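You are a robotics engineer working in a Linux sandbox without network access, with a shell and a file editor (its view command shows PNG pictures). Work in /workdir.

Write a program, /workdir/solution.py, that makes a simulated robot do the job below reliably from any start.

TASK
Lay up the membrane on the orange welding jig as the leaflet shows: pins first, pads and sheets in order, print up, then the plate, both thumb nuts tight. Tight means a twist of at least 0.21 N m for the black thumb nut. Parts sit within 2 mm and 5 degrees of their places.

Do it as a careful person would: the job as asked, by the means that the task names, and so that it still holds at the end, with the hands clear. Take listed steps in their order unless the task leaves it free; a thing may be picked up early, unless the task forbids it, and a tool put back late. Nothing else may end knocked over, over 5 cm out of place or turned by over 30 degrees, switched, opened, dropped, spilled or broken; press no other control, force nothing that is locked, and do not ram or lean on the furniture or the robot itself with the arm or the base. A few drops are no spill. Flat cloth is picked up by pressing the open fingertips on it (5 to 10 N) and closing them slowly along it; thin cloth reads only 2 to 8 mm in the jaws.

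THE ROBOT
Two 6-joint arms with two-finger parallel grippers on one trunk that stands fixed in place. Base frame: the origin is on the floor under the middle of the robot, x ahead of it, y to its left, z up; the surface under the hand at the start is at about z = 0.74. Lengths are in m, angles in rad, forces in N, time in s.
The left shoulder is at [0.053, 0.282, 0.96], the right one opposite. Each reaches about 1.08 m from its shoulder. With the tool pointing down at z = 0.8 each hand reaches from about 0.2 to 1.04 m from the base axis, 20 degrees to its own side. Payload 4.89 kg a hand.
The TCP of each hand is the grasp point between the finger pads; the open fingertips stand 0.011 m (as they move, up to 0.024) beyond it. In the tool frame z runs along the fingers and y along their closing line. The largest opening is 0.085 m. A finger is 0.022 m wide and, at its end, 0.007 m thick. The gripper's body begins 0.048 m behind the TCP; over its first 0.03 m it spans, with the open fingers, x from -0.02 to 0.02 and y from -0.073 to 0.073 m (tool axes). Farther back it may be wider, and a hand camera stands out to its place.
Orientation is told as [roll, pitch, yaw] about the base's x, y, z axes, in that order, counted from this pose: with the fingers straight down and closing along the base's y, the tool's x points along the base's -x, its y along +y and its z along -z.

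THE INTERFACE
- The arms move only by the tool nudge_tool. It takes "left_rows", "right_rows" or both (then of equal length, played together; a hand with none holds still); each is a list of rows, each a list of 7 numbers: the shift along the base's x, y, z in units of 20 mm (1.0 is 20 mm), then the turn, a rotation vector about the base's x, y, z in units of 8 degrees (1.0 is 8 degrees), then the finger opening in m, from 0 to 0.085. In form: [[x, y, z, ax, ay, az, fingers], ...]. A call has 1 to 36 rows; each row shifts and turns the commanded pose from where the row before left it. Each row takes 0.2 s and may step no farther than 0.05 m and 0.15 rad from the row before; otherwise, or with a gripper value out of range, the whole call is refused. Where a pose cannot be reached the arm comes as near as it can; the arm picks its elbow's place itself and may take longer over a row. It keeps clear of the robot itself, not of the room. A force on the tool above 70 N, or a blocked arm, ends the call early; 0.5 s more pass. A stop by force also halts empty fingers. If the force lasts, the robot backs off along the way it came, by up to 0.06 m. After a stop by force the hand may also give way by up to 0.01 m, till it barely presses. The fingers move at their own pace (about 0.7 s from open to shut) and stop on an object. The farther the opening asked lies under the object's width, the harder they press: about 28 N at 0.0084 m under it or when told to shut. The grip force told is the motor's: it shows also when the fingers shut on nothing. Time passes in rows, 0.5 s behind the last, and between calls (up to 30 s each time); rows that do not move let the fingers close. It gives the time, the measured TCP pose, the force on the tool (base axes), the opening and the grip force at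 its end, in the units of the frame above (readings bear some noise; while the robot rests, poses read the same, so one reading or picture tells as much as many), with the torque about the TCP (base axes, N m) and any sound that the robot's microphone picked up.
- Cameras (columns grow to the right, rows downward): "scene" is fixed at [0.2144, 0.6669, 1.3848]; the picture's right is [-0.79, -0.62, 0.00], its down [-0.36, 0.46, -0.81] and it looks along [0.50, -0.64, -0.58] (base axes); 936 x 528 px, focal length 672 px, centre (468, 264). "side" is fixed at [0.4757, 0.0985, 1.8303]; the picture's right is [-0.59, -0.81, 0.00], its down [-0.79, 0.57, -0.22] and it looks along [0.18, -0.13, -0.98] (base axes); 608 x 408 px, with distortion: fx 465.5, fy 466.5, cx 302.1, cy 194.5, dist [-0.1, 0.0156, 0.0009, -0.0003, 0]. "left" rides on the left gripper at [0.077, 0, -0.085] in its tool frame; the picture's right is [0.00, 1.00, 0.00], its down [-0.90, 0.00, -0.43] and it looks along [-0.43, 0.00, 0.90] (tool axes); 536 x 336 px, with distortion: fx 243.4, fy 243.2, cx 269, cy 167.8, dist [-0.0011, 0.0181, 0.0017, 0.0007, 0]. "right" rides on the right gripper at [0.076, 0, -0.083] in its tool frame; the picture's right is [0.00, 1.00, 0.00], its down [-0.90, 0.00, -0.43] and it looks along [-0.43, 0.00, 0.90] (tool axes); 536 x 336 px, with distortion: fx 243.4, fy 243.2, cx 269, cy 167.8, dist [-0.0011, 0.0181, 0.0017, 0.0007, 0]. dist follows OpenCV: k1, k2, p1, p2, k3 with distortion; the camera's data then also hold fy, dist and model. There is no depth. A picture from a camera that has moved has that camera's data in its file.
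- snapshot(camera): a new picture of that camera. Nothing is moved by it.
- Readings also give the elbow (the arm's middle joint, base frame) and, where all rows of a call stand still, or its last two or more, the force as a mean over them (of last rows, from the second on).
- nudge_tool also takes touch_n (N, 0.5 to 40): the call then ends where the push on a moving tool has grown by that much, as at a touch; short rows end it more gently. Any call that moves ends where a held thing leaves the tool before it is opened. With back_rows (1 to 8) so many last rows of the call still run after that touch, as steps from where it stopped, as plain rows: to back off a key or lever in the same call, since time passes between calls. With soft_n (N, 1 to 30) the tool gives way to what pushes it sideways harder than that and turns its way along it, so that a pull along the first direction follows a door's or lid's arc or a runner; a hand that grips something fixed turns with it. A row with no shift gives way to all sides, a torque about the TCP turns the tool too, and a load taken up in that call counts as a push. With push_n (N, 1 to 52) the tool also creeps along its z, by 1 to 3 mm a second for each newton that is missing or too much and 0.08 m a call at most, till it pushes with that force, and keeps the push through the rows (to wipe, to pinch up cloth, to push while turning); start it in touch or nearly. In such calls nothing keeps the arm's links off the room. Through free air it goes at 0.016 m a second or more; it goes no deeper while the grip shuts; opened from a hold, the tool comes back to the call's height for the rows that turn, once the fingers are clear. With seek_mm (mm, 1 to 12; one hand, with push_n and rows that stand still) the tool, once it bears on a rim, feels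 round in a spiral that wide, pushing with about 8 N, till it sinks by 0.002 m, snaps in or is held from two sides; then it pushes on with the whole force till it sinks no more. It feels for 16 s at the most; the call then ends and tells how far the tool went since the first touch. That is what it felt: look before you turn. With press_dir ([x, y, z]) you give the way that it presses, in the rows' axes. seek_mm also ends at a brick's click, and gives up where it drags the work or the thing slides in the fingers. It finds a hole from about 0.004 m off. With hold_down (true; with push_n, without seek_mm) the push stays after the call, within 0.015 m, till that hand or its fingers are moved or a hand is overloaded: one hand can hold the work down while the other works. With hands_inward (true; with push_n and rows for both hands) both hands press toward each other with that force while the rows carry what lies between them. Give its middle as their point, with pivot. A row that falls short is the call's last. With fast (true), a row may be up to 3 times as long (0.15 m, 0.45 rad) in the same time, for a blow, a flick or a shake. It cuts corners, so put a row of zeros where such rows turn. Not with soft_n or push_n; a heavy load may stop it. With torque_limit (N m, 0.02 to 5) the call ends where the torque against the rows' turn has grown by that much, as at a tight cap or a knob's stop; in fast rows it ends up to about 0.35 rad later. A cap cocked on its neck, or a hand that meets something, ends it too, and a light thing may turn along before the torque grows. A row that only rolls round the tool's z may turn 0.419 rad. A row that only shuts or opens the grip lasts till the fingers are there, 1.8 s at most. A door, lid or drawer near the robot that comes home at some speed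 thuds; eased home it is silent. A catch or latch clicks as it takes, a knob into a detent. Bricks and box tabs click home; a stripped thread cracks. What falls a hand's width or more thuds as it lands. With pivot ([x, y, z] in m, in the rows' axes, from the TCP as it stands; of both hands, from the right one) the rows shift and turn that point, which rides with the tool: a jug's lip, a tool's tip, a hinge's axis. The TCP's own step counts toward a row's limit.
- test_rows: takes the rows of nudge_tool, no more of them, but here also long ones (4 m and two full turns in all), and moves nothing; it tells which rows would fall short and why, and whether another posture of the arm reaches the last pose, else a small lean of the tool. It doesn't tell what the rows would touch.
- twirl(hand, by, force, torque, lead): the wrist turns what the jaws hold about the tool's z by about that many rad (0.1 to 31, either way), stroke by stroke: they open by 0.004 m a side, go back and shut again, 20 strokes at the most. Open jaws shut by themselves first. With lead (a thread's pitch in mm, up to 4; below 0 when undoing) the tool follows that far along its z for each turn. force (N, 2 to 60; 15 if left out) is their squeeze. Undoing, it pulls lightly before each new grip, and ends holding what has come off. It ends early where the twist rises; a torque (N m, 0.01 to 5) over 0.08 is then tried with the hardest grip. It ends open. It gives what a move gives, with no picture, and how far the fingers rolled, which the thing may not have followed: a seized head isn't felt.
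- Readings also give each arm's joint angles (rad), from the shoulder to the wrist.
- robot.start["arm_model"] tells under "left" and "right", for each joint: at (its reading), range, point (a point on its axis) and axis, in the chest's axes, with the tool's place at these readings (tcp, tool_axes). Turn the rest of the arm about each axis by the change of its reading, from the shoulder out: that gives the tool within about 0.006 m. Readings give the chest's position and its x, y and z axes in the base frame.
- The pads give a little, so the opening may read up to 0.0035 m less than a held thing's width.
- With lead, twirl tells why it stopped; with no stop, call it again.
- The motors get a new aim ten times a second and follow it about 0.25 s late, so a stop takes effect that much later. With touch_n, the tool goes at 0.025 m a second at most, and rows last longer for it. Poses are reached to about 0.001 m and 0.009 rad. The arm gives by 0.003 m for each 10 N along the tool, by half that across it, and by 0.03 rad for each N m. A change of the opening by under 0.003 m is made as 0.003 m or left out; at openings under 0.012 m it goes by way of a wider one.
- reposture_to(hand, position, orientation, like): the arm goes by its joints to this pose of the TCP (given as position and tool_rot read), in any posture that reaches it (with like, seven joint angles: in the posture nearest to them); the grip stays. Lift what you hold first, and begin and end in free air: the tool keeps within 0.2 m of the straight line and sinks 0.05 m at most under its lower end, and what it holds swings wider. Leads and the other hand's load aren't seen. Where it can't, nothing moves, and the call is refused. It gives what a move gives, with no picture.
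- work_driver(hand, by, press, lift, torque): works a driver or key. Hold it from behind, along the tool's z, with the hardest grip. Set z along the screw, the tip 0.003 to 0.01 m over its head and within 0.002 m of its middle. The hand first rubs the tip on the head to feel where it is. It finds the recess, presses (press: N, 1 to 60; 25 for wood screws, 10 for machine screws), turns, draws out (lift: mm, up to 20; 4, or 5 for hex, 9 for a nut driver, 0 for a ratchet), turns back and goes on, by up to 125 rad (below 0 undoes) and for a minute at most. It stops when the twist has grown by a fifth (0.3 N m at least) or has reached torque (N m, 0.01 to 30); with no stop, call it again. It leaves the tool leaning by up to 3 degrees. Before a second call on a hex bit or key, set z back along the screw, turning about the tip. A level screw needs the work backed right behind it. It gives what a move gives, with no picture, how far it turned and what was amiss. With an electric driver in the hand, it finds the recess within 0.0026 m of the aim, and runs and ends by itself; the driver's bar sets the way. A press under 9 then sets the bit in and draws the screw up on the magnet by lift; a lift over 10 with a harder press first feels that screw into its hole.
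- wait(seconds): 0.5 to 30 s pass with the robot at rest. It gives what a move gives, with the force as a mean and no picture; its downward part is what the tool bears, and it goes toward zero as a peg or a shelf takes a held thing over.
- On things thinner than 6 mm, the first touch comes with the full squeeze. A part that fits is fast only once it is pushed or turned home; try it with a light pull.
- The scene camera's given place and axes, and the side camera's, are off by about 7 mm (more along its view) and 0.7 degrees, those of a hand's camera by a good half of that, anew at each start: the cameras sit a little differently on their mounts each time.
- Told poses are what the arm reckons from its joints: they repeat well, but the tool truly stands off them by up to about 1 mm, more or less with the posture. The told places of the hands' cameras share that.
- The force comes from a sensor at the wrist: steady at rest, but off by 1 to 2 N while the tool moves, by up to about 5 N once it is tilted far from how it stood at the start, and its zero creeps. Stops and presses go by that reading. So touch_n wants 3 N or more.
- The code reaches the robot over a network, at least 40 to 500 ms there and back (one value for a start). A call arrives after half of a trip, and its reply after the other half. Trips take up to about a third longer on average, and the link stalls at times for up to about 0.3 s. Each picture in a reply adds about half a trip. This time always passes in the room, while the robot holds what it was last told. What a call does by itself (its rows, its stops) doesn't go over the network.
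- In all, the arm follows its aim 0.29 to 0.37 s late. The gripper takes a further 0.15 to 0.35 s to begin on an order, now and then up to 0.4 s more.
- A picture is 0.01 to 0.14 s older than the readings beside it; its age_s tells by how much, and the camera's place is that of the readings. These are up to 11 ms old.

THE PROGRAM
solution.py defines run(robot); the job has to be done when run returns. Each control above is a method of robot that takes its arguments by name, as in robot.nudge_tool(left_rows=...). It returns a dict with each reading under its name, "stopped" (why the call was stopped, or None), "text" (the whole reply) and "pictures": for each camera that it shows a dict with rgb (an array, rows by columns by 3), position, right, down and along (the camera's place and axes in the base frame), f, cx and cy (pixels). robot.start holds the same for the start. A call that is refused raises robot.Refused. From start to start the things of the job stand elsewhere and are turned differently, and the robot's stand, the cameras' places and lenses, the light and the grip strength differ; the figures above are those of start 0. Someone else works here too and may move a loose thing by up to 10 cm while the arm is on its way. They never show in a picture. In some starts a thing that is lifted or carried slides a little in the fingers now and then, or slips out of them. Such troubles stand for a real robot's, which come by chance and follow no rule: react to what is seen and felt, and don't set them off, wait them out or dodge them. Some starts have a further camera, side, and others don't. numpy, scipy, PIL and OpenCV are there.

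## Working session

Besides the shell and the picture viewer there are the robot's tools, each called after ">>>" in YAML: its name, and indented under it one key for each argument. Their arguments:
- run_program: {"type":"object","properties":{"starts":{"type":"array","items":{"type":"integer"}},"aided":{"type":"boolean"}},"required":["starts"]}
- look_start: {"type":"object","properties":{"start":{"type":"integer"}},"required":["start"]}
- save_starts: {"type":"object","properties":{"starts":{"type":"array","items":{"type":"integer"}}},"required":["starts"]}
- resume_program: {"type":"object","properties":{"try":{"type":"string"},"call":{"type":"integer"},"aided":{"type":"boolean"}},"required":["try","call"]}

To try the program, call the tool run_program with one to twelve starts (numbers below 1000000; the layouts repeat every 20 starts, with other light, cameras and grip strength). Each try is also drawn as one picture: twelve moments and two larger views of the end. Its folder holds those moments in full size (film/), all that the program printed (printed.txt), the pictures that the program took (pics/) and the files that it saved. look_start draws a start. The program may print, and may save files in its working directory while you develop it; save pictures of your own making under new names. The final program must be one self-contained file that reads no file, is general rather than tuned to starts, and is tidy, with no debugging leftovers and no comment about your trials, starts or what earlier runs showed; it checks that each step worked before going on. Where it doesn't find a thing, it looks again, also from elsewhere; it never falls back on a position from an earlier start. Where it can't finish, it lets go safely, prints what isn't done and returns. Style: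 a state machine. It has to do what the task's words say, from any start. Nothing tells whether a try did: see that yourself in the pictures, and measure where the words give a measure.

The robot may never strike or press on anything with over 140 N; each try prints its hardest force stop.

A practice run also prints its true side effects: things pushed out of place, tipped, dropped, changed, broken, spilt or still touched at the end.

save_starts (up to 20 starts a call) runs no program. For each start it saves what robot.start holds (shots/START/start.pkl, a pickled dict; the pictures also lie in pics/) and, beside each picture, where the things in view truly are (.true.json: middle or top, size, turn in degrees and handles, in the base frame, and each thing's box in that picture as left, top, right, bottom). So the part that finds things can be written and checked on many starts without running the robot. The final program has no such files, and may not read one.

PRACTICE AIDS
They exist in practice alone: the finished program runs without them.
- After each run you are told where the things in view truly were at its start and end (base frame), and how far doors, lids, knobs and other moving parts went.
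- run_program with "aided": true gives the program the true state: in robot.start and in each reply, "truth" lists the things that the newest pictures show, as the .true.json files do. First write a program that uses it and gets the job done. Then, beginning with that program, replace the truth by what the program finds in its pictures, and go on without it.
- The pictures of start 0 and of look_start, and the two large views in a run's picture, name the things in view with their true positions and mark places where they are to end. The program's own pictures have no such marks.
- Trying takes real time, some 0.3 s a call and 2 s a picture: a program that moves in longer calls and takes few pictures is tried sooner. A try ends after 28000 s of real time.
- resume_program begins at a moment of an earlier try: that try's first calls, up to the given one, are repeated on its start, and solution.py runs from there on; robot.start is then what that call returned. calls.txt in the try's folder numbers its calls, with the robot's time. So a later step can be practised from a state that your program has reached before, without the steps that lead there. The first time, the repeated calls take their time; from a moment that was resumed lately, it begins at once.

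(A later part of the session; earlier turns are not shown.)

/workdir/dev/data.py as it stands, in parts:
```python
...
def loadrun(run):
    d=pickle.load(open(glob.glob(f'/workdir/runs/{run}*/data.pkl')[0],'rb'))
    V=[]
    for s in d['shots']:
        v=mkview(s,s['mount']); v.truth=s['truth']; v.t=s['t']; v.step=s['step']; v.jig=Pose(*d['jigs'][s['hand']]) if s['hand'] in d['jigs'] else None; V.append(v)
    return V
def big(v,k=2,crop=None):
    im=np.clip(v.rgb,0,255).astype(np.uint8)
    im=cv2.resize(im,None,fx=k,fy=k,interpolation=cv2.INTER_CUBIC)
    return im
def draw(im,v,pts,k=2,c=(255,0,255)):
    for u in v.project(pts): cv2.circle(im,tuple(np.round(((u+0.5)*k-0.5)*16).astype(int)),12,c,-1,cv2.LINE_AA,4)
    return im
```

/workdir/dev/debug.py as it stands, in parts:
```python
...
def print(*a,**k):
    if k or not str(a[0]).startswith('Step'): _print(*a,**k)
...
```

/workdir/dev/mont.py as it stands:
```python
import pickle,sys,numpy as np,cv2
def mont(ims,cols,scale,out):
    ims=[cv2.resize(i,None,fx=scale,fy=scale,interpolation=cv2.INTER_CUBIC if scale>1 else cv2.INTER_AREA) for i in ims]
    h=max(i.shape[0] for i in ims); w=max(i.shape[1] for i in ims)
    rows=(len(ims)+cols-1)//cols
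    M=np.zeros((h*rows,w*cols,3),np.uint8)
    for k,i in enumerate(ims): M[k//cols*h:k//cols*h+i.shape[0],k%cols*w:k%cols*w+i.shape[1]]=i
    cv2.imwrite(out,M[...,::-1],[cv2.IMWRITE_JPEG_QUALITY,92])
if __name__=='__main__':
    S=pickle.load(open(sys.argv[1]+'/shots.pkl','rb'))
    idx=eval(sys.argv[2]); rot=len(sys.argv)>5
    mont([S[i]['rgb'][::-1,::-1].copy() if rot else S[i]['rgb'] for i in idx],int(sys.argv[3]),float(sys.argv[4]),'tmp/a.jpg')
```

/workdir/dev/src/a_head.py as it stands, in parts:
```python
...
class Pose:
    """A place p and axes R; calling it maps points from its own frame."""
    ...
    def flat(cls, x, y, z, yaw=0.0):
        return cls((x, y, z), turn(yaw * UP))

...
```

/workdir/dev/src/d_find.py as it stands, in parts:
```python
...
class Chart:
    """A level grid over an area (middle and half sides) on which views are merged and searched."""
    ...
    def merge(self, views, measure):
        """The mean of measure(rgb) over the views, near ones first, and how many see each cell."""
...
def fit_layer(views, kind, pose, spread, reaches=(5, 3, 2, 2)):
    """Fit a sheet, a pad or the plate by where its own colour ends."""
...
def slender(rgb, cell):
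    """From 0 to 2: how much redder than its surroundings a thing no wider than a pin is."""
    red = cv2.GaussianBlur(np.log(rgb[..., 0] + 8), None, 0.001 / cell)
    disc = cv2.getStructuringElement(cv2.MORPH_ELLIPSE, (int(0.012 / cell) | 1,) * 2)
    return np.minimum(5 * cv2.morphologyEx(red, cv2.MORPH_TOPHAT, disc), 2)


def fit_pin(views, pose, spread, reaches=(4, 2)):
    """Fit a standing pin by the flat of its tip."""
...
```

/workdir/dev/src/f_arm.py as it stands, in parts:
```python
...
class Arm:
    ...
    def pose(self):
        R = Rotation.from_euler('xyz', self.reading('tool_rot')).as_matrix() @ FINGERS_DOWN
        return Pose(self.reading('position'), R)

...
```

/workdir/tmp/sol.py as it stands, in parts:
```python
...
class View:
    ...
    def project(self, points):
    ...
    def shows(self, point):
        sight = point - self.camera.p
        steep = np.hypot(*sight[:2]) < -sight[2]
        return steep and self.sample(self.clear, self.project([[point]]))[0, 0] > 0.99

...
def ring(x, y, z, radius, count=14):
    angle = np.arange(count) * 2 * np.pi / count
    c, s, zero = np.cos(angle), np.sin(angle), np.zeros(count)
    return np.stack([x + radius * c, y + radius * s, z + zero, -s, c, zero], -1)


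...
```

```bash
cd /workdir && cat > tmp/lg <<'P'
#!/bin/bash
# tmp/lg RUN PATTERN BEFORE AFTER [n-th]
f=$(ls -d /workdir/runs/$1*|head -1)/log.txt
n=$(grep -n -- "$2" $f | sed -n "${5:-1}p" | cut -d: -f1)
sed -n "$((n-$3>0?n-$3:1)),$((n+$4))p" $f | sed 's/nudge_tool //; s/, /,/g; s/the commanded pose is now the measured one//' | cut -c1-${W:-250}
P
chmod +x tmp/lg; echo ---41; tmp/lg 013_start41 TROUBLE 8 0; echo ---51; tmp/lg 013_start51 TROUBLE 26 3; echo ---54;  tmp/lg 013_start54 TROUBLE 22 3
```

```text
---41
   621 r n=16 {'touch_n': 4.0} p=[0.5707,0.0168,0.8098] rot=[0.002,0.0,1.569] F=[1.1,0.1,0.8] T=[-0.01,0.16,0.03] w=0.0152 0.1 stopped in row 16 (right hand): the force on the tool changed by as much as was asked; the commanded pose now lies on the r
   622 r n=2 {} p=[0.5707,0.0166,0.8364] rot=[0.003,0.0,1.569] F=[1.7,-0.1,0.3] T=[0.02,0.25,-0.01] w=0.0152 0.2 
== 622 step 9 next_step
== 622 step 10 choose
   plan nut [ 0.3992 -0.3189  0.748 ]  left c0.0 o0.045 ang[-60.   0.   0.] -> seat [ 0.5685 -0.0921  0.786 ] ang[-80.   0.   0.] truth [0.399,-0.318,0.749] yaw -126.0 tilt 0 err [ 0.2 -0.9 -1. ]
== 622 step 10 inspect
   626 r n=12 {} p=[0.4594,-0.4321,0.9802] rot=[0.005,0.0,0.0] F=[1.6,0.5,0.1] T=[-0.09,0.25,0.03] w=0.0152 0.1 
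   630 l n=19 {} p=[0.4509,-0.3259,0.8472] rot=[0.005,-0.003,-1.017] F=[-0.1,0.2,0.1] T=[-0.02,0.0,0.0] w=0.0851 0.1 left hand out of reach,approached as far as the arm can: row 18 (row 18: the arm would meet the other arm; short by 0.023 m and 0.035
!! TROUBLE the left arm was unable to reach its aim
---51
   251 r n=4 {} p=[0.6203,-0.0328,0.8349] rot=[0.004,0.002,-1.567] F=[0.3,0.0,-0.8] T=[0.0,0.06,-0.01] w=0.0151 0.1 
   255 r n=16 {'touch_n': 4.0} p=[0.6199,-0.0329,0.7951] rot=[0.004,0.002,-1.567] F=[0.0,-0.2,1.2] T=[0.0,0.04,0.01] w=0.0151 0.1 stopped in row 16 (right hand): the force on the tool changed by as much as was asked; the commanded pose now lies on th
   256 r n=3 {} p=[0.6196,-0.0328,0.836] rot=[0.004,0.002,-1.567] F=[0.6,-0.3,-0.5] T=[0.04,0.1,-0.01] w=0.0151 0.0 
== 256 step 3 next_step
== 256 step 4 choose
   plan green [ 0.7636 -0.3281  0.7687]  right c0.3 o0.064 ang[-91.   0.   0.] -> seat [ 0.6199 -0.0331  0.7709] ang[-90.   0.   0.] truth [0.764,-0.328,0.768] yaw -91.0 tilt 0 err [-0.4 -0.1  0.7]
== 256 step 4 inspect
   260 r n=11 {} p=[0.7932,-0.3487,0.8564] rot=[0.002,0.009,-1.583] F=[-0.6,0.2,0.0] T=[-0.04,-0.06,-0.02] w=0.0853 0.0 
   look #53
   261 r n=3 {} p=[0.7242,-0.3073,0.8561] rot=[0.0,0.002,-1.584] F=[0.5,-0.6,-0.8] T=[0.08,0.1,0.01] w=0.0853 0.0 
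   look #54
   262 r n=2 {} p=[0.7636,-0.2981,0.8556] rot=[-0.001,0.002,-1.584] F=[0.7,-0.3,-1.0] T=[0.03,0.11,0.01] w=0.0853 0.1 
   look #55
   plan green [ 0.764  -0.328   0.7686]  right c0.3 o0.064 ang[-91.   0.  -0.] -> seat [ 0.6199 -0.0331  0.7709] ang[-90.   0.   0.] truth [0.764,-0.328,0.768] yaw -91.0 tilt 0 err [ 0.  -0.   0.6]
== 262 step 4 pick
   264 r n=2 {} p=[0.7646,-0.2977,0.8363] rot=[0.0,0.002,-1.584] F=[0.0,-0.4,-0.4] T=[0.05,0.01,0.01] w=0.064 0.1 
   265 r n=2 {} p=[0.7645,-0.2981,0.7966] rot=[0.0,0.002,-1.584] F=[0.1,-0.1,0.3] T=[0.02,0.02,0.0] w=0.064 0.0 
   268 r n=7 {'touch_n': 5.0} p=[0.7646,-0.2981,0.7813] rot=[0.0,0.002,-1.584] F=[0.1,0.2,0.1] T=[-0.02,0.03,-0.01] w=0.064 0.0 
   274 r n=3 {} p=[0.7646,-0.2981,0.7813] rot=[0.0,0.002,-1.584] F=[0.3,-0.1,0.3] T=[0.02,0.06,-0.01] w=0.0499 3.5 
   276 r n=7 {} p=[0.7645,-0.2979,0.8453] rot=[0.0,0.002,-1.584] F=[0.2,-1.3,-0.6] T=[0.18,0.04,0.0] w=0.0499 3.4 
== 276 step 4 lay_layer
   280 r n=16 {} p=[0.6204,-0.0025,0.8458] rot=[0.0,0.0,-1.576] F=[0.5,-0.4,-0.8] T=[0.08,0.07,0.01] w=0.0499 3.4 
   look #56
   inhand share 0.93 n 114 d [ 0.3 -0.2 -0. ] rot [ 0.01 -0.07 -0.11] truth [0.62,-0.032,0.833] yaw -90.0 tilt 0 err [ 0.5 -0.7  0.2]
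   283 r n=2 {} p=[0.6198,-0.0028,0.8173] rot=[0.0,0.0,-1.576] F=[0.7,-0.7,-0.4] T=[0.1,0.13,0.01] w=0.0499 3.1 
   284 r n=2 {} p=[0.6198,-0.0028,0.8173] rot=[0.0,0.001,-1.567] F=[0.8,-0.5,-0.5] T=[0.08,0.12,0.02] w=0.0499 3.0 
!! TROUBLE the green is not in the jaws
== 284 step 4 recover
   286 r n=3 {} p=[0.6198,-0.0028,0.8173] rot=[0.0,0.001,-1.567] F=[0.7,-0.6,-0.1] T=[0.08,0.12,0.02] w=0.0585 0.1 
   287 r n=3 {} p=[0.6199,-0.0027,0.8362] rot=[0.0,0.001,-1.567] F=[0.6,-0.2,-0.9] T=[0.02,0.09,-0.01] w=0.0585 0.1 
---54
== 230 step 2 next_step
== 230 step 3 choose
   plan pad [0.7313 0.2646 0.7699]  left c0.3 o0.064 ang[-89.  -0.   0.] -> seat [ 0.6691 -0.0323  0.768 ] ang[-90.   0.   0.] truth [0.732,0.264,0.769] yaw -89.0 tilt 0 err [-0.7  0.6  0.9]
== 230 step 3 inspect
   234 l n=11 {} p=[0.7621,0.2456,0.8562] rot=[-0.002,-0.006,-1.557] F=[0.2,-0.1,0.4] T=[0.0,0.03,0.0] w=0.0847 0.1 
   look #47
   236 l n=3 {} p=[0.6915,0.2845,0.8564] rot=[0.003,-0.007,-1.565] F=[0.2,0.2,0.2] T=[-0.03,0.05,0.0] w=0.0847 0.0 
   look #48
   238 l n=2 {} p=[0.7309,0.2949,0.8561] rot=[0.002,-0.007,-1.565] F=[0.1,-0.3,0.4] T=[0.03,0.02,-0.01] w=0.0847 0.0 
   look #49
   plan pad [0.7317 0.2646 0.7703]  left c0.3 o0.064 ang[-90.   0.   0.] -> seat [ 0.6691 -0.0323  0.768 ] ang[-90.   0.   0.] truth [0.732,0.264,0.769] yaw -89.0 tilt 0 err [-0.3  0.6  1.3]
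== 238 step 3 pick
   240 l n=2 {} p=[0.731,0.2949,0.8364] rot=[-0.004,0.0,-1.566] F=[-0.1,-0.1,0.4] T=[0.02,0.01,-0.01] w=0.0638 0.0 
   242 l n=2 {} p=[0.7313,0.2947,0.799] rot=[-0.004,0.0,-1.566] F=[0.1,-0.1,0.5] T=[0.02,0.03,0.0] w=0.0638 0.1 
   244 l n=7 {'touch_n': 5.0} p=[0.7317,0.2947,0.7819] rot=[-0.004,0.0,-1.566] F=[0.5,-0.2,0.3] T=[0.02,0.07,-0.01] w=0.0638 0.0 
   246 l n=3 {} p=[0.7317,0.2947,0.782] rot=[-0.004,0.0,-1.557] F=[0.6,-0.8,0.1] T=[0.1,0.08,-0.01] w=0.0502 3.6 
   248 l n=7 {} p=[0.7313,0.2947,0.8459] rot=[-0.004,0.0,-1.557] F=[-0.3,0.3,-0.4] T=[-0.03,-0.02,-0.04] w=0.0502 4.0 
== 248 step 3 lay_layer
   252 l n=14 {} p=[0.6692,-0.0015,0.8454] rot=[0.002,-0.002,-1.572] F=[-0.2,0.2,-0.1] T=[-0.01,0.02,-0.01] w=0.0502 3.8 
   look #50
   inhand share 0.89 n 101 d [ 0.1 -0.3  0.2] rot [ 0.02 -0.14 -0.34] truth [0.669,-0.032,0.833] yaw -90.0 tilt 0 err [0.3 0.2 1.1]
   257 l n=2 {} p=[0.6693,-0.0017,0.8173] rot=[0.002,-0.004,-1.572] F=[-0.1,-0.4,0.1] T=[0.07,0.02,0.01] w=0.0502 3.0 
!! TROUBLE the pad is not in the jaws
== 257 step 3 recover
   259 l n=3 {} p=[0.6694,-0.0018,0.8173] rot=[-0.003,0.003,-1.573] F=[-0.2,-0.5,0.5] T=[0.08,-0.01,0.0] w=0.0585 0.1 
   260 l n=3 {} p=[0.6694,-0.0017,0.8361] rot=[-0.003,0.003,-1.573] F=[0.2,0.1,0.3] T=[-0.03,0.04,-0.02] w=0.0585 0.1 
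```

```bash
cd /workdir && echo ---53; tmp/lg 013_start53 TROUBLE 12 4; echo ---52; tmp/lg 013_start52 TROUBLE 62 0 | grep -v "{} p=\|look #"; echo ---57;  tmp/lg 013_start57 TROUBLE 22 1
```

```text
---53
   look #47
   218 l n=3 {} p=[0.7727,0.3941,0.8559] rot=[0.0,-0.004,1.585] F=[-0.6,0.3,0.5] T=[-0.08,-0.1,0.04] w=0.0853 0.1 
   look #48
   219 l n=2 {} p=[0.7331,0.3843,0.8561] rot=[-0.002,-0.004,1.585] F=[-0.1,0.4,0.3] T=[-0.08,-0.04,0.04] w=0.0853 0.0 
   look #49
   plan pad [0.7326 0.4141 0.7702]  left c0.3 o0.064 ang[91.  0. -0.] -> seat [0.6705 0.117  0.7679] ang[90.  0.  0.] truth [0.732,0.414,0.769] yaw -89.0 tilt 0 err [0.6 0.1 1.2]
== 219 step 3 pick
   222 l n=2 {} p=[0.7328,0.3841,0.8361] rot=[0.0,-0.004,1.585] F=[-0.2,1.0,0.6] T=[-0.15,-0.04,0.02] w=0.0643 0.0 
   223 l n=2 {} p=[0.7333,0.3841,0.7986] rot=[0.0,-0.004,1.585] F=[-0.6,0.9,0.2] T=[-0.14,-0.11,0.01] w=0.0643 0.1 
   225 l n=7 {'touch_n': 5.0} p=[0.7329,0.384,0.7813] rot=[0.0,-0.004,1.585] F=[-0.2,0.5,0.7] T=[-0.09,-0.07,0.02] w=0.0643 0.1 
   227 l n=3 {} p=[0.7328,0.3839,0.7815] rot=[0.0,-0.004,1.585] F=[0.1,1.4,1.1] T=[-0.18,-0.03,0.03] w=0.05 6.9 
   229 l n=7 {} p=[0.7332,0.3838,0.8456] rot=[-0.002,-0.002,1.585] F=[0.4,-0.1,0.0] T=[-0.02,0.04,-0.02] w=0.048 0.0 stopped in row 7 (left hand): the held thing left the tool; 
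!! TROUBLE the left arm was stopped in row 7 (left hand): the held thing left the tool; 
== 229 step 3 recover
   231 l n=3 {} p=[0.7331,0.3838,0.8455] rot=[-0.002,-0.002,1.585] F=[0.0,0.2,-0.3] T=[-0.05,0.0,-0.02] w=0.058 0.0 
   232 l n=1 {} p=[0.7331,0.3838,0.8455] rot=[-0.002,-0.002,1.585] F=[-0.1,0.2,-0.2] T=[-0.06,-0.03,-0.01] w=0.058 0.1 
== 232 step 3 survey
---52
   324 r n=13 {'touch_n': 6.0} p=[0.6211,0.0154,0.8114] rot=[0.005,-0.843,1.579] F=[1.3,-2.4,-4.8] T=[0.71,0.2,0.1] w=0.0499 17.7 stopped in row 6 (right hand): the force on the tool changed by as much as was asked; the commanded pose now lies on the
   inhand share 0.62 n 94 d [-0.  -9.6 -4.3] rot [-1.77  0.02  0.48] truth [0.621,-0.007,0.792] yaw -90.0 tilt 2 err [ 0.5 14.8 -1. ]
   inhand share 0.57 n 86 d [-0.1 -0.3  0.2] rot [ 0.16 -0.01  0.06] truth [0.619,0.003,0.833] yaw -90.0 tilt 1 err [ 0.4 14.3 -0.6]
   inhand share 0.57 n 86 d [0.4 1.6 1.2] rot [-0.5  -0.01 -0.04] truth [0.62,0.003,0.805] yaw -90.0 tilt 0 err [ 0.4 16.4  0.5]
   inhand share 0.59 n 90 d [ 0.1 -0.3 -0.2] rot [ 0.34 -0.09  0.  ] truth [0.619,0.002,0.803] yaw -90.0 tilt 0 err [ 1.1 15.9  1.3]
   inhand share 0.61 n 90 d [-0.3 -5.1  0.1] rot [ 0.16  0.08 -0.11] truth [0.62,0.002,0.803] yaw -90.0 tilt 0 err [ 0.4 10.8  1.1]
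   354 r n=13 {'touch_n': 6.0} p=[0.6197,0.0288,0.8196] rot=[0.002,-0.873,1.573] F=[1.6,-2.8,-4.0] T=[0.72,0.19,0.14] w=0.0499 17.6 stopped in row 4 (right hand): the force on the tool changed by as much as was asked; the commanded pose now lies on t
   inhand share 0.59 n 90 d [ 0.   4.4 -0.2] rot [-0.16 -0.08  0.06] truth [0.62,0.007,0.799] yaw -90.0 tilt 0 err [ 0.3 15.1  1.1]
   inhand share 0.59 n 89 d [-0.  -2.4 -1. ] rot [0.81 0.01 0.23] truth [0.62,0.003,0.831] yaw -90.0 tilt 0 err [ 0.7 12.4 -0.1]
   inhand share 0.56 n 84 d [ 0.3 -2.2 -0.4] rot [ 0.28  0.06 -0.19] truth [0.62,0.006,0.805] yaw -90.0 tilt 0 err [ 1.  10.2 -0.8]
   inhand share 0.60 n 89 d [-0.2 -2.3  1.6] rot [-0.64  0.13  0.05] truth [0.62,0.008,0.805] yaw -90.0 tilt 1 err [0.4 7.4 0.7]
   inhand share 0.57 n 85 d [-0.   4.8 -0.8] rot [ 0.05 -0.1  -0.11] truth [0.62,0.01,0.803] yaw -90.0 tilt 0 err [ 0.4 12.7  1. ]
   375 r n=13 {'touch_n': 6.0} p=[0.6203,0.0274,0.8198] rot=[0.009,-0.864,1.567] F=[1.3,-2.5,-3.9] T=[0.7,0.2,0.11] w=0.0499 17.4 stopped in row 4 (right hand): the force on the tool changed by as much as was asked; the commanded pose now lies on the
   inhand share 0.57 n 87 d [-0.3  2.5 -1.1] rot [0.75 0.01 0.08] truth [0.62,0.006,0.799] yaw -90.0 tilt 0 err [ 0.5 14.9 -0.2]
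   inhand share 0.58 n 89 d [0.1 0.6 1.4] rot [-0.67 -0.05 -0.08] truth [0.62,0.002,0.833] yaw -90.0 tilt 0 err [ 0.5 16.1  0.8]
   inhand share 0.56 n 87 d [ 0.2  2.5 -1.2] rot [ 0.87 -0.03  0.03] truth [0.62,0.002,0.803] yaw -90.0 tilt 0 err [ 0.6 18.  -0.3]
   inhand share 0.57 n 86 d [ 0.2 -4.1  1.1] rot [-0.51 -0.06 -0.05] truth [0.62,-0.001,0.805] yaw -90.0 tilt 1 err [ 0.6 14.6  0.7]
   inhand share 0.59 n 91 d [-0.1  3.6  0. ] rot [ 0.16 -0.09  0.17] truth [0.62,0.003,0.803] yaw -90.0 tilt 0 err [ 0.1 18.5  1.4]
   399 r n=13 {'touch_n': 6.0} p=[0.6197,0.0224,0.8196] rot=[0.014,-0.857,1.562] F=[1.8,-2.7,-4.4] T=[0.74,0.24,0.14] w=0.0499 17.7 stopped in row 4 (right hand): the force on the tool changed by as much as was asked; the commanded pose now lies on t
   inhand share 0.60 n 94 d [ 0.8  5.  -0.7] rot [-0.09 -0.2   0.1 ] truth [0.62,0.0,0.799] yaw -90.0 tilt 0 err [ 1.1 23.4  0.2]
!! TROUBLE the green does not go over the studs
---57
   544 l n=8 {'touch_n': 5.0} p=[0.4968,-0.2268,0.7697] rot=[0.0,0.0,-0.873] F=[-0.5,0.2,0.5] T=[-0.02,-0.07,0.02] w=0.0446 0.1 
   546 l n=3 {} p=[0.4968,-0.2267,0.7698] rot=[0.0,0.0,-0.873] F=[-0.4,-0.1,0.8] T=[0.0,-0.04,0.02] w=0.0295 18.0 
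   549 l n=8 {} p=[0.4968,-0.2269,0.8438] rot=[0.0,0.0,-0.873] F=[-0.3,0.3,-0.6] T=[-0.04,-0.03,0.0] w=0.0295 18.8 
== 549 step 10 start_nut
   551 l n=8 {} p=[0.6202,-0.1406,0.8439] rot=[-0.005,0.0,-1.396] F=[-0.5,0.0,-0.8] T=[0.0,-0.06,0.01] w=0.0295 17.8 
   look #100
   inhand share 0.47 n 17 d [ 0.1 -0.1 -0. ] rot [0. 0. 0.] truth [0.619,-0.14,0.823] yaw -28.0 tilt 0 err [ 1.2 -0.7  0.7]
   552 l n=2 {} p=[0.6203,-0.1409,0.8327] rot=[-0.005,0.0,-1.405] F=[-0.3,-0.5,-0.1] T=[0.08,-0.04,0.02] w=0.0295 19.2 
   look #101
   inhand share 0.42 n 15 d [-0.   0.3 -0. ] rot [0. 0. 0.] truth [0.619,-0.14,0.812] yaw -29.0 tilt 0 err [ 1.3 -0.6  0.5]
   554 l n=6 {'touch_n': 4.0} p=[0.621,-0.1414,0.8233] rot=[-0.003,0.0,-1.405] F=[0.0,0.0,0.8] T=[-0.03,-0.09,0.02] w=0.0295 18.0 stopped in row 6 (left hand): the force on the tool changed by as much as was asked; the commanded pose now lies on the 
== 554 step 10 tighten
   620 l twirl n=0 {'hand': 'left','by': 31,'lead': 1.25,'torque': 0.3} p=[0.6206,-0.1408,0.8202] rot=[-0.004,-0.004,2.958] F=[-0.6,0.0,-0.2] T=[-0.01,-0.09,0.01] w=0.0443 0.0 fingers rolled: 17.628 | strokes: 7
   686 l twirl n=0 {'hand': 'left','by': 31,'lead': 1.25,'torque': 0.3} p=[0.6208,-0.1407,0.818] rot=[-0.002,-0.002,2.962] F=[-0.6,0.1,0.0] T=[-0.01,-0.07,0.0] w=0.0439 0.0 fingers rolled: 15.708 | strokes: 6
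   722 l twirl n=0 {'hand': 'left','by': 31,'lead': 1.25,'torque': 0.3} p=[0.6208,-0.1408,0.8176] rot=[-0.008,0.002,-0.447] F=[-0.6,-0.4,-0.1] T=[0.07,-0.06,0.01] w=0.0443 0.1 fingers rolled: 4.398 | strokes: 4 | stopped: the twist at the wrist rose 
   724 l n=3 {} p=[0.6208,-0.1408,0.8176] rot=[-0.008,0.002,-0.447] F=[-0.6,-0.4,-0.1] T=[0.06,-0.07,0.02] w=0.0385 0.1 
   725 l n=3 {} p=[0.6207,-0.1405,0.8366] rot=[-0.008,0.002,-0.447] F=[-1.0,0.0,-0.3] T=[0.01,-0.14,0.01] w=0.0385 0.0 
== 725 step 10 check_nut
   728 l n=9 {} p=[0.62,-0.1403,0.8671] rot=[0.0,0.007,-1.402] F=[-0.4,0.6,-0.3] T=[-0.07,-0.05,0.0] w=0.0853 0.1 
   look #102
   730 l n=3 {} p=[0.6287,-0.1902,0.8664] rot=[0.0,-0.004,-1.4] F=[-0.5,0.1,-0.2] T=[0.02,-0.05,0.01] w=0.0853 0.1 
   look #103
!! TROUBLE the nut is not seen down on the plate
   seen share 0.53 n 47 d [ 1.3 -0.2 -1.8] rot [0. 0. 0.] truth [0.62,-0.141,0.794] yaw -41.0 tilt 0 err [ 1.5 -0.  -0.4]
```

```bash
cd /workdir && W=200 tmp/lg 013_start52 "step 4 pick" 1 36; echo ---53;  W=220 tmp/lg 013_start53 TROUBLE 10 16 2 | grep -v "look #"
```

```text
   plan green [ 0.7647 -0.2768  0.7691]  right c0.2 o0.064 ang[89.  0.  0.] -> seat [0.6205 0.0179 0.7708] ang[90.  0.  0.] truth [0.764,-0.278,0.768] yaw -91.0 tilt 0 err [0.7 1.2 1.1]
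== 269 step 4 pick
   272 r n=2 {} p=[0.7643,-0.3072,0.836] rot=[0.002,-0.005,1.562] F=[0.5,-0.2,0.1] T=[0.02,0.07,0.0] w=0.0639 0.0 
   273 r n=2 {} p=[0.7646,-0.3061,0.7969] rot=[-0.002,0.0,1.555] F=[-0.1,-0.2,0.7] T=[-0.01,-0.02,-0.01] w=0.0639 0.1 
   275 r n=2 {} p=[0.7647,-0.3062,0.7969] rot=[-0.002,0.0,1.555] F=[0.4,-0.2,0.1] T=[0.0,0.05,-0.01] w=0.0639 0.1 
   276 r n=2 {} p=[0.7647,-0.3062,0.7969] rot=[-0.002,0.0,1.555] F=[0.7,0.0,0.3] T=[-0.03,0.09,0.0] w=0.0639 0.1 
   277 r n=2 {} p=[0.764,-0.3076,0.7971] rot=[-0.002,-0.002,1.555] F=[0.4,-0.1,0.2] T=[0.0,0.06,-0.01] w=0.0639 0.1 
   278 r n=2 {} p=[0.7639,-0.3076,0.797] rot=[-0.002,0.0,1.555] F=[0.7,-0.1,0.5] T=[-0.01,0.1,-0.01] w=0.0639 0.0 
   281 r n=7 {'touch_n': 5.0} p=[0.7639,-0.3069,0.7819] rot=[-0.002,0.0,1.564] F=[0.3,-0.1,1.1] T=[0.0,0.04,0.02] w=0.0639 0.0 
   283 r n=3 {} p=[0.764,-0.3069,0.782] rot=[-0.002,0.0,1.564] F=[0.1,-0.2,1.1] T=[0.02,0.01,0.02] w=0.0499 18.5 
   286 r n=7 {} p=[0.7642,-0.3067,0.8452] rot=[0.005,0.003,1.564] F=[0.4,-0.6,0.0] T=[0.05,0.08,-0.01] w=0.0499 17.8 
== 286 step 4 lay_layer
   290 r n=16 {} p=[0.6215,-0.0171,0.8465] rot=[0.002,0.014,1.562] F=[2.4,-17.9,4.6] T=[-0.18,0.0,-0.22] w=0.0499 18.4 
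   look #56
   inhand share 0.88 n 127 d [  1.  -10.9 -10.6] rot [-14.67  -0.43  -0.58] truth [0.622,0.001,0.823] yaw -91.0 tilt 16 err [0.6 0.8 0. ]
   294 r n=4 {} p=[0.6199,-0.0075,0.8223] rot=[0.002,-0.258,1.588] F=[1.6,-20.6,4.0] T=[-0.18,0.12,-0.06] w=0.0499 18.7 
   295 r n=2 {} p=[0.6199,-0.0073,0.8218] rot=[0.005,-0.257,1.581] F=[1.5,-22.6,3.8] T=[-0.09,0.04,-0.06] w=0.0499 18.3 
   296 r n=2 {} p=[0.62,-0.0074,0.8217] rot=[0.005,-0.257,1.581] F=[1.4,-22.4,3.9] T=[-0.13,0.02,-0.07] w=0.0499 18.2 
   298 r n=2 {} p=[0.62,-0.0074,0.8217] rot=[0.005,-0.257,1.581] F=[1.5,-22.3,3.9] T=[-0.13,0.05,-0.07] w=0.0499 18.7 
   299 r n=2 {} p=[0.62,-0.0074,0.8217] rot=[0.005,-0.257,1.581] F=[1.6,-22.2,3.6] T=[-0.14,0.06,-0.05] w=0.0499 18.5 
   look #57
   inhand share 0.93 n 148 d [ -0.  -14.9  -1.2] rot [-10.13  -0.01  -0.2 ] truth [0.62,-0.002,0.803] yaw -90.0 tilt 10 err [ 0.6  4.3 -0.1]
   303 r n=3 {} p=[0.6197,0.0057,0.8217] rot=[0.003,-0.431,1.59] F=[1.8,-22.2,1.9] T=[-0.04,0.12,-0.03] w=0.0499 18.5 
   304 r n=2 {} p=[0.6198,0.0058,0.8219] rot=[0.004,-0.433,1.59] F=[1.8,-21.4,2.1] T=[-0.08,0.14,-0.04] w=0.0499 18.3 
   305 r n=2 {} p=[0.6201,0.0058,0.8212] rot=[0.005,-0.434,1.59] F=[1.7,-20.7,2.8] T=[-0.04,0.16,-0.03] w=0.0499 19.0 
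   look #58
   inhand share 0.89 n 136 d [  0.2 -16.5   0.5] rot [-11.14  -0.07  -0.09] truth [0.62,-0.001,0.805] yaw -90.0 tilt 11 err [ 0.9  3.2 -0.1]
   309 r n=3 {} p=[0.6196,0.0183,0.8206] rot=[0.002,-0.621,1.588] F=[1.2,-21.4,0.9] T=[0.14,0.19,0.04] w=0.0499 18.3 
   311 r n=2 {} p=[0.6196,0.0183,0.8208] rot=[0.002,-0.621,1.588] F=[1.3,-21.1,1.6] T=[0.11,0.23,0.06] w=0.0499 18.6 
   312 r n=2 {} p=[0.6196,0.0184,0.8208] rot=[0.002,-0.633,1.592] F=[1.6,-21.8,2.0] T=[0.13,0.23,0.03] w=0.0499 17.6 
   313 r n=2 {} p=[0.6195,0.0185,0.8208] rot=[0.007,-0.63,1.586] F=[0.7,-20.2,1.7] T=[0.24,0.18,0.08] w=0.0499 18.5 
   look #59
   inhand share 0.60 n 94 d [-0.3 -1.2  0.5] rot [-12.38  -0.34   0.34] truth [0.619,-0.001,0.807] yaw -90.0 tilt 12 err [ 1.  18.1 -2.4]
   317 r n=3 {} p=[0.6194,0.0152,0.8163] rot=[0.01,-0.819,1.578] F=[1.6,-21.3,-10.0] T=[-0.39,0.18,0.04] w=0.0499 18.6 
   318 r n=2 {} p=[0.6197,0.0184,0.8216] rot=[0.007,-0.862,1.578] F=[0.4,-17.0,-7.1] T=[0.15,0.16,0.14] w=0.0499 18.5 
   320 r n=2 {} p=[0.6197,0.0186,0.8216] rot=[0.002,-0.86,1.583] F=[2.1,-9.3,-4.5] T=[0.64,0.16,0.03] w=0.0499 18.0 
   321 r n=2 {} p=[0.6194,0.0181,0.8207] rot=[0.009,-0.845,1.58] F=[1.4,-2.6,-4.6] T=[0.69,0.2,0.12] w=0.0499 18.5 
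   322 r n=2 {} p=[0.6206,0.0154,0.8206] rot=[0.009,-0.843,1.58] F=[1.5,-2.4,-4.3] T=[0.65,0.2,0.12] w=0.0499 17.6 
---53
   plan blue [0.6501 0.4121 0.7693]  left c0.3 o0.064 ang[-89.  -0.   0.] -> seat [0.6705 0.117  0.7739] ang[-90.   0.   0.] truth [0.65,0.412,0.768] yaw -89.0 tilt 0 err [0.1 0.1 1.3]
== 475 step 7 inspect
   479 l n=9 {} p=[0.6796,0.3936,0.8569] rot=[-0.002,-0.005,-1.56] F=[-0.6,0.0,0.5] T=[-0.01,-0.11,0.0] w=0.0848 0.0 
   481 l n=3 {} p=[0.6097,0.432,0.8575] rot=[0.0,-0.005,-1.56] F=[-0.2,1.5,-0.1] T=[-0.23,-0.01,0.0] w=0.0848 0.1 
   482 l n=2 {} p=[0.6498,0.4427,0.8569] rot=[-0.002,-0.005,-1.56] F=[-0.2,0.8,0.9] T=[-0.16,-0.05,0.0] w=0.0848 0.2 
   plan blue [0.6501 0.4121 0.7693]  left c0.3 o0.064 ang[-89.  -0.   0.] -> seat [0.6705 0.117  0.7739] ang[-90.   0.   0.] truth [0.65,0.412,0.768] yaw -89.0 tilt 0 err [0.1 0.1 1.3]
== 482 step 7 choose
!! TROUBLE no blue is in sight
== 482 step 7 recover
== 482 step 7 survey
   486 l n=12 {} p=[0.4603,0.2576,0.9197] rot=[0.0,0.002,0.002] F=[-0.3,1.4,-0.2] T=[-0.23,-0.07,0.02] w=0.0848 0.1 
   488 l n=5 {} p=[0.6108,0.2578,0.9196] rot=[0.0,0.002,0.002] F=[0.0,1.2,1.0] T=[-0.2,-0.02,0.01] w=0.0848 0.1 
   491 l n=5 {} p=[0.75,0.2579,0.9096] rot=[0.0,0.004,0.002] F=[-0.3,1.4,0.6] T=[-0.21,-0.06,0.0] w=0.0848 0.1 
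   493 l n=6 {} p=[0.8306,0.4678,0.92] rot=[0.002,-0.297,-0.002] F=[-0.2,1.0,0.2] T=[-0.14,-0.04,-0.05] w=0.0848 0.1 
   495 l n=4 {} p=[0.7504,0.4673,0.9104] rot=[0.005,-0.002,-0.002] F=[0.8,1.1,1.0] T=[-0.16,0.09,0.01] w=0.0848 0.2 
   498 l n=5 {} p=[0.6107,0.4682,0.9197] rot=[0.0,0.0,-0.002] F=[0.3,0.5,0.2] T=[-0.1,0.03,-0.01] w=0.0848 0.1 
   500 l n=5 {} p=[0.4605,0.4674,0.9203] rot=[0.0,0.0,-0.002] F=[0.3,1.4,0.4] T=[-0.21,0.01,0.01] w=0.0848 0.1 
```

```bash
cd /workdir && for s in 41 47 52 51 53 54 55 57; do echo "== $s"; grep -A1 "step [3-9] pick" -A8 runs/013_start$s/log.txt | grep -o "w=0.0[45][0-9]* [0-9.]*" | awk '{printf "%s/%s ", $1,$2}' | sed 's/w=0.0//g' | cut -c1-330; echo; grep inhand runs/013_start$s/log.txt | awk '$3>0' | sed 's/.*share//; s/truth.*tilt/tilt/' | awk 'NR<=0' ; done; grep "twirl" runs/013_start47/log.txt | sed 's/.*fingers rolled/rolled/'; tail -3 runs/013_start47/printed.txt
```

```text
== 41
499/4.2 499/4.8 499/4.5 499/18.5 499/18.7 499/18.4 499/18.4 499/18.1 499/18.4 499/17.7 499/17.8 499/17.9 499/18.3 499/18.5 499/18.1 499/3.4 499/3.8 499/30.8 499/31.4 499/31.5 

== 47
5/5.7 5/5.6 5/6.1 5/17.2 5/17.4 5/17.6 5/18.0 5/17.9 5/17.4 5/16.5 5/16.9 5/16.8 5/17.5 5/17.1 5/17.4 5/6.6 5/6.1 5/5.9 5/41.1 5/41.5 5/41.2 

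== 52
499/4.3 499/3.8 499/18.5 499/17.9 499/17.3 499/17.5 499/17.3 499/17.2 499/17.5 499/17.5 499/17.1 499/17.7 499/17.9 499/4.0 499/4.6 499/4.9 499/35.1 499/35.4 499/35.1 

== 51
499/4.5 499/3.5 499/3.4 499/3.4 

== 53
5/6.9 48/0.0 58/0.0 5/7.2 5/6.9 5/7.1 5/17.6 5/17.2 5/17.4 5/17.4 5/17.6 5/17.7 5/17.4 5/16.9 5/16.9 

== 54
502/3.6 502/4.0 502/3.8 502/2.9 585/0.1 502/2.4 585/0.1 585/0.0 502/3.4 502/2.4 589/0.1 502/2.4 502/3.2 502/2.6 589/0.0 502/2.4 589/0.0 589/0.1 502/2.7 589/0.0 589/0.1 

== 55

== 57
5/4.1 5/3.6 5/4.3 5/16.9 5/18.0 5/17.2 5/17.0 5/17.1 5/17.7 5/17.4 5/17.0 5/17.7 5/17.1 5/17.7 5/6.3 5/5.9 5/28.5 5/28.4 

rolled: 17.628 | strokes: 7
rolled: 15.708 | strokes: 6
rolled: 4.416 | strokes: 4 | stopped: the twist at the wrist rose to the torque asked for
rolled: 19.373 | strokes: 7
rolled: 15.708 | strokes: 6
rolled: 6.301 | strokes: 5 | stopped: the twist at the wrist rose to the torque asked for
steps 12 t 974 cpu 83
```

```bash
cd /workdir && grep -n "step 7 inspect" -A7 runs/013_start53/log.txt | grep -o "look #[0-9]*" | head -3; grep -v "nudge_tool" runs/013_start55/log.txt | cut -c1-200 | grep -v "look #" | grep "plan\|parts" | cut -c1-170 | head; grep parts runs/013_start55/log.txt | grep -o "('pin[^)]*)" | tr '\n' ' '; cat > tmp/w1.py <<'P'
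from data import *
V=loadrun('013_start53'); W=loadrun('013_start55')
I=[v for v in V if v.step==7 and v.tag=='inspect'][:3]
p=np.array([0.657,0.196,0.755])
J=[v for v in W if v.tag=='survey' and v.shows(p)][:8]
ims=[]
for v in J:
    u=v.project(p); im=cv2.getRectSubPix(v.rgb,(50,50),tuple(map(float,u))); ims.append(cv2.resize(im,(201,201),interpolation=cv2.INTER_CUBIC))
while len(ims)<8: ims.append(np.zeros((201,201,3)))
im=np.vstack([np.hstack([v.rgb for v in I]),np.hstack(ims)])
cv2.imwrite('tmp/a.png',np.clip(im,0,255).astype(np.uint8)[...,::-1])
P
tmp/py tmp/w1.py
```

```text
look #93
look #94
look #95
   parts [('pad', 0.781, -0.229, 0.77), ('pad', 0.782, 0.365, 0.77), ('green', 0.863, -0.227, 0.769), ('yellow', 0.864, 0.361, 0.769), ('blue', 0.7, 0.363, 0.769), ('whit
   plan pin [ 0.6446 -0.0979  0.7554]  right c0.5 o0.024 ang[20.  0.  0.] -> seat [ 0.7194 -0.0143  0.7562] ang[70.  0.  0.] truth [0.645, -0.098, 0.754] yaw -112.0 tilt 
   plan pin [ 0.645  -0.0979  0.7543]  right c0.5 o0.024 ang[20.  0.  0.] -> seat [ 0.7194 -0.0143  0.7562] ang[70.  0.  0.] truth [0.645, -0.098, 0.754] yaw -112.0 tilt 
   plan pin [0.8304 0.0675 0.7573]  left c0.6 o0.024 ang[-20.   0.   0.] -> seat [0.7325 0.15   0.756 ] ang[-40.   0.   0.] truth [0.83, 0.067, 0.758] yaw -90.0 tilt 0 er
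   plan pin [0.8306 0.0683 0.7594]  left c0.5 o0.024 ang[-20.   0.   0.] -> seat [0.7325 0.15   0.756 ] ang[-40.   0.   0.] truth [0.83, 0.067, 0.758] yaw -90.0 tilt 0 er
   plan pin [0.6572 0.1965 0.7556]  right c1.3 o0.024 ang[40.  0.  0.] -> seat [0.7074 0.1497 0.7562] ang[10.  0.  0.] truth [0.657, 0.196, 0.754] yaw -70.0 tilt 0 err [0
   plan pin [0.6572 0.1965 0.7556]  right c1.3 o0.024 ang[40.  0.  0.] -> seat [0.7074 0.1497 0.7562] ang[10.  0.  0.] truth [0.657, 0.196, 0.754] yaw -70.0 tilt 0 err [0
   parts [('pad', 0.781, -0.229, 0.77), ('pad', 0.782, 0.365, 0.77), ('green', 0.863, -0.228, 0.769), ('yellow', 0.864, 0.361, 0.769), ('blue', 0.701, 0.363, 0.769), ('wh
   plan pin [0.6574 0.1967 0.7553]  right c1.3 o0.024 ang[40.  0.  0.] -> seat [0.7074 0.1497 0.7562] ang[10.  0.  0.] truth [0.657, 0.196, 0.754] yaw -70.0 tilt 0 err [0
   plan pin [0.6574 0.1967 0.7553]  right c1.3 o0.024 ang[40.  0.  0.] -> seat [0.7074 0.1497 0.7562] ang[10.  0.  0.] truth [0.657, 0.196, 0.754] yaw -70.0 tilt 0 err [0
('pin', 0.645, -0.098, 0.755) ('pin', 0.83, 0.068, 0.757) ('pin', 0.657, 0.197, 0.756) ('pin', 0.657, 0.197, 0.755) ('pin', 0.657, 0.197, 0.756) ('pin', 0.657, 0.197, 0.755) ('pin', 0.657, 0.197, 0.755) 
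```

View /workdir/tmp/a.png

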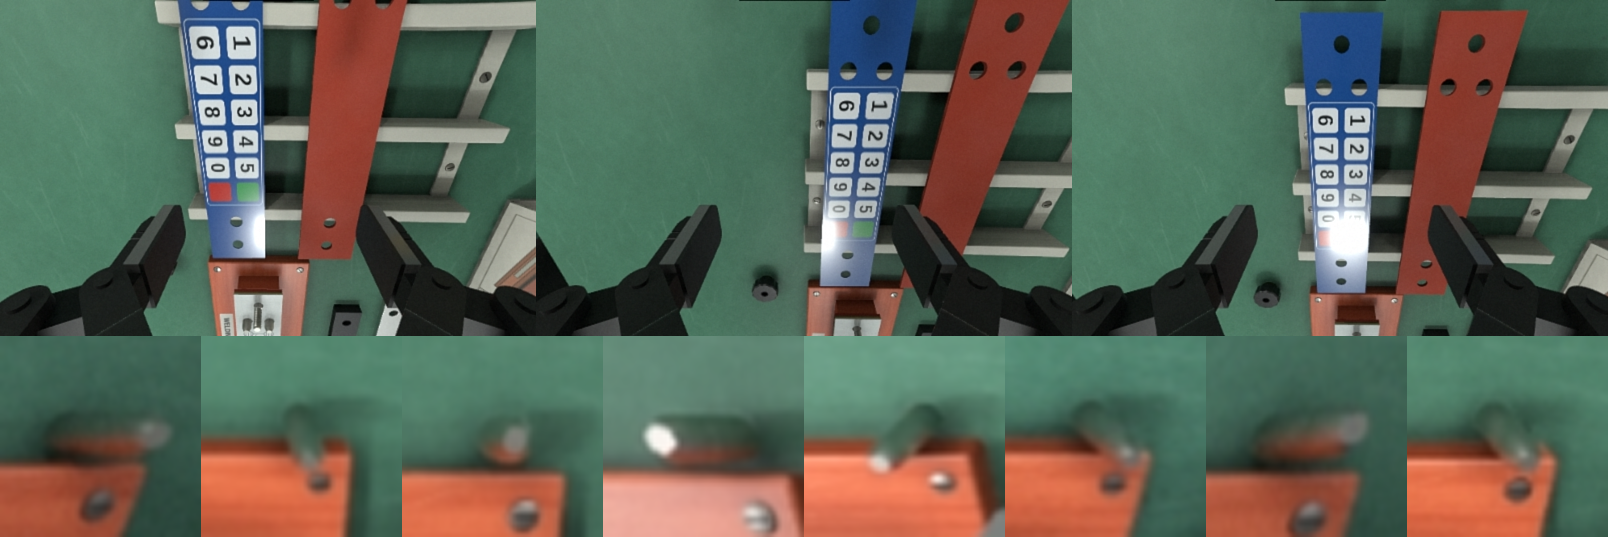

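```bash
cd /workdir && cat > tmp/w1.py <<'P'
from data import *
V=loadrun('013_start53'); W=loadrun('013_start55')
I=[v for v in V if v.step==7 and v.tag=='inspect'][:3]
f=fit_layer(I,'blue',Pose.flat(0.65,0.412,0.768,0.02),(0.004,0.004,0.004,0.01,0.002,0.04),(8,5,3,2,2)); print(f.pose.p,f.share,f.count)
p=np.array([0.657,0.196,0.755])
J=[v for v in W if v.step==2 and v.tag=='inspect'][:3]
f=fit_pin(J,Pose((0.6572,0.1965,0.741)),(0.002,0.002,0.002,0,0,0)); print(f.pose.p,f.share,f.count)
ims=[]
for v in J:
    u=v.project(p); im=cv2.getRectSubPix(draw(big(v,1),v,f.pose(ring(0,0,0.029,0.003)[:1,:3]),1),(100,100),tuple(map(float,u))); ims.append(cv2.resize(im,(400,400),interpolation=cv2.INTER_CUBIC))
ch=Chart((p[:2],(0.03,0.03)),0.77,0.001); e,c=ch.merge(J,lambda rgb: slender(rgb,0.001))
ims.append(cv2.resize(np.dstack([e*128]*3),(400,400),interpolation=0))
cv2.imwrite('tmp/a.png',np.clip(np.hstack(ims),0,255).astype(np.uint8)[...,::-1])
P
tmp/py tmp/w1.py
```

```text
[0.6506 0.4119 0.7685] 0.7702205882352942 419
[0.6566 0.1963 0.7401] 0.9761904761904762 41
```

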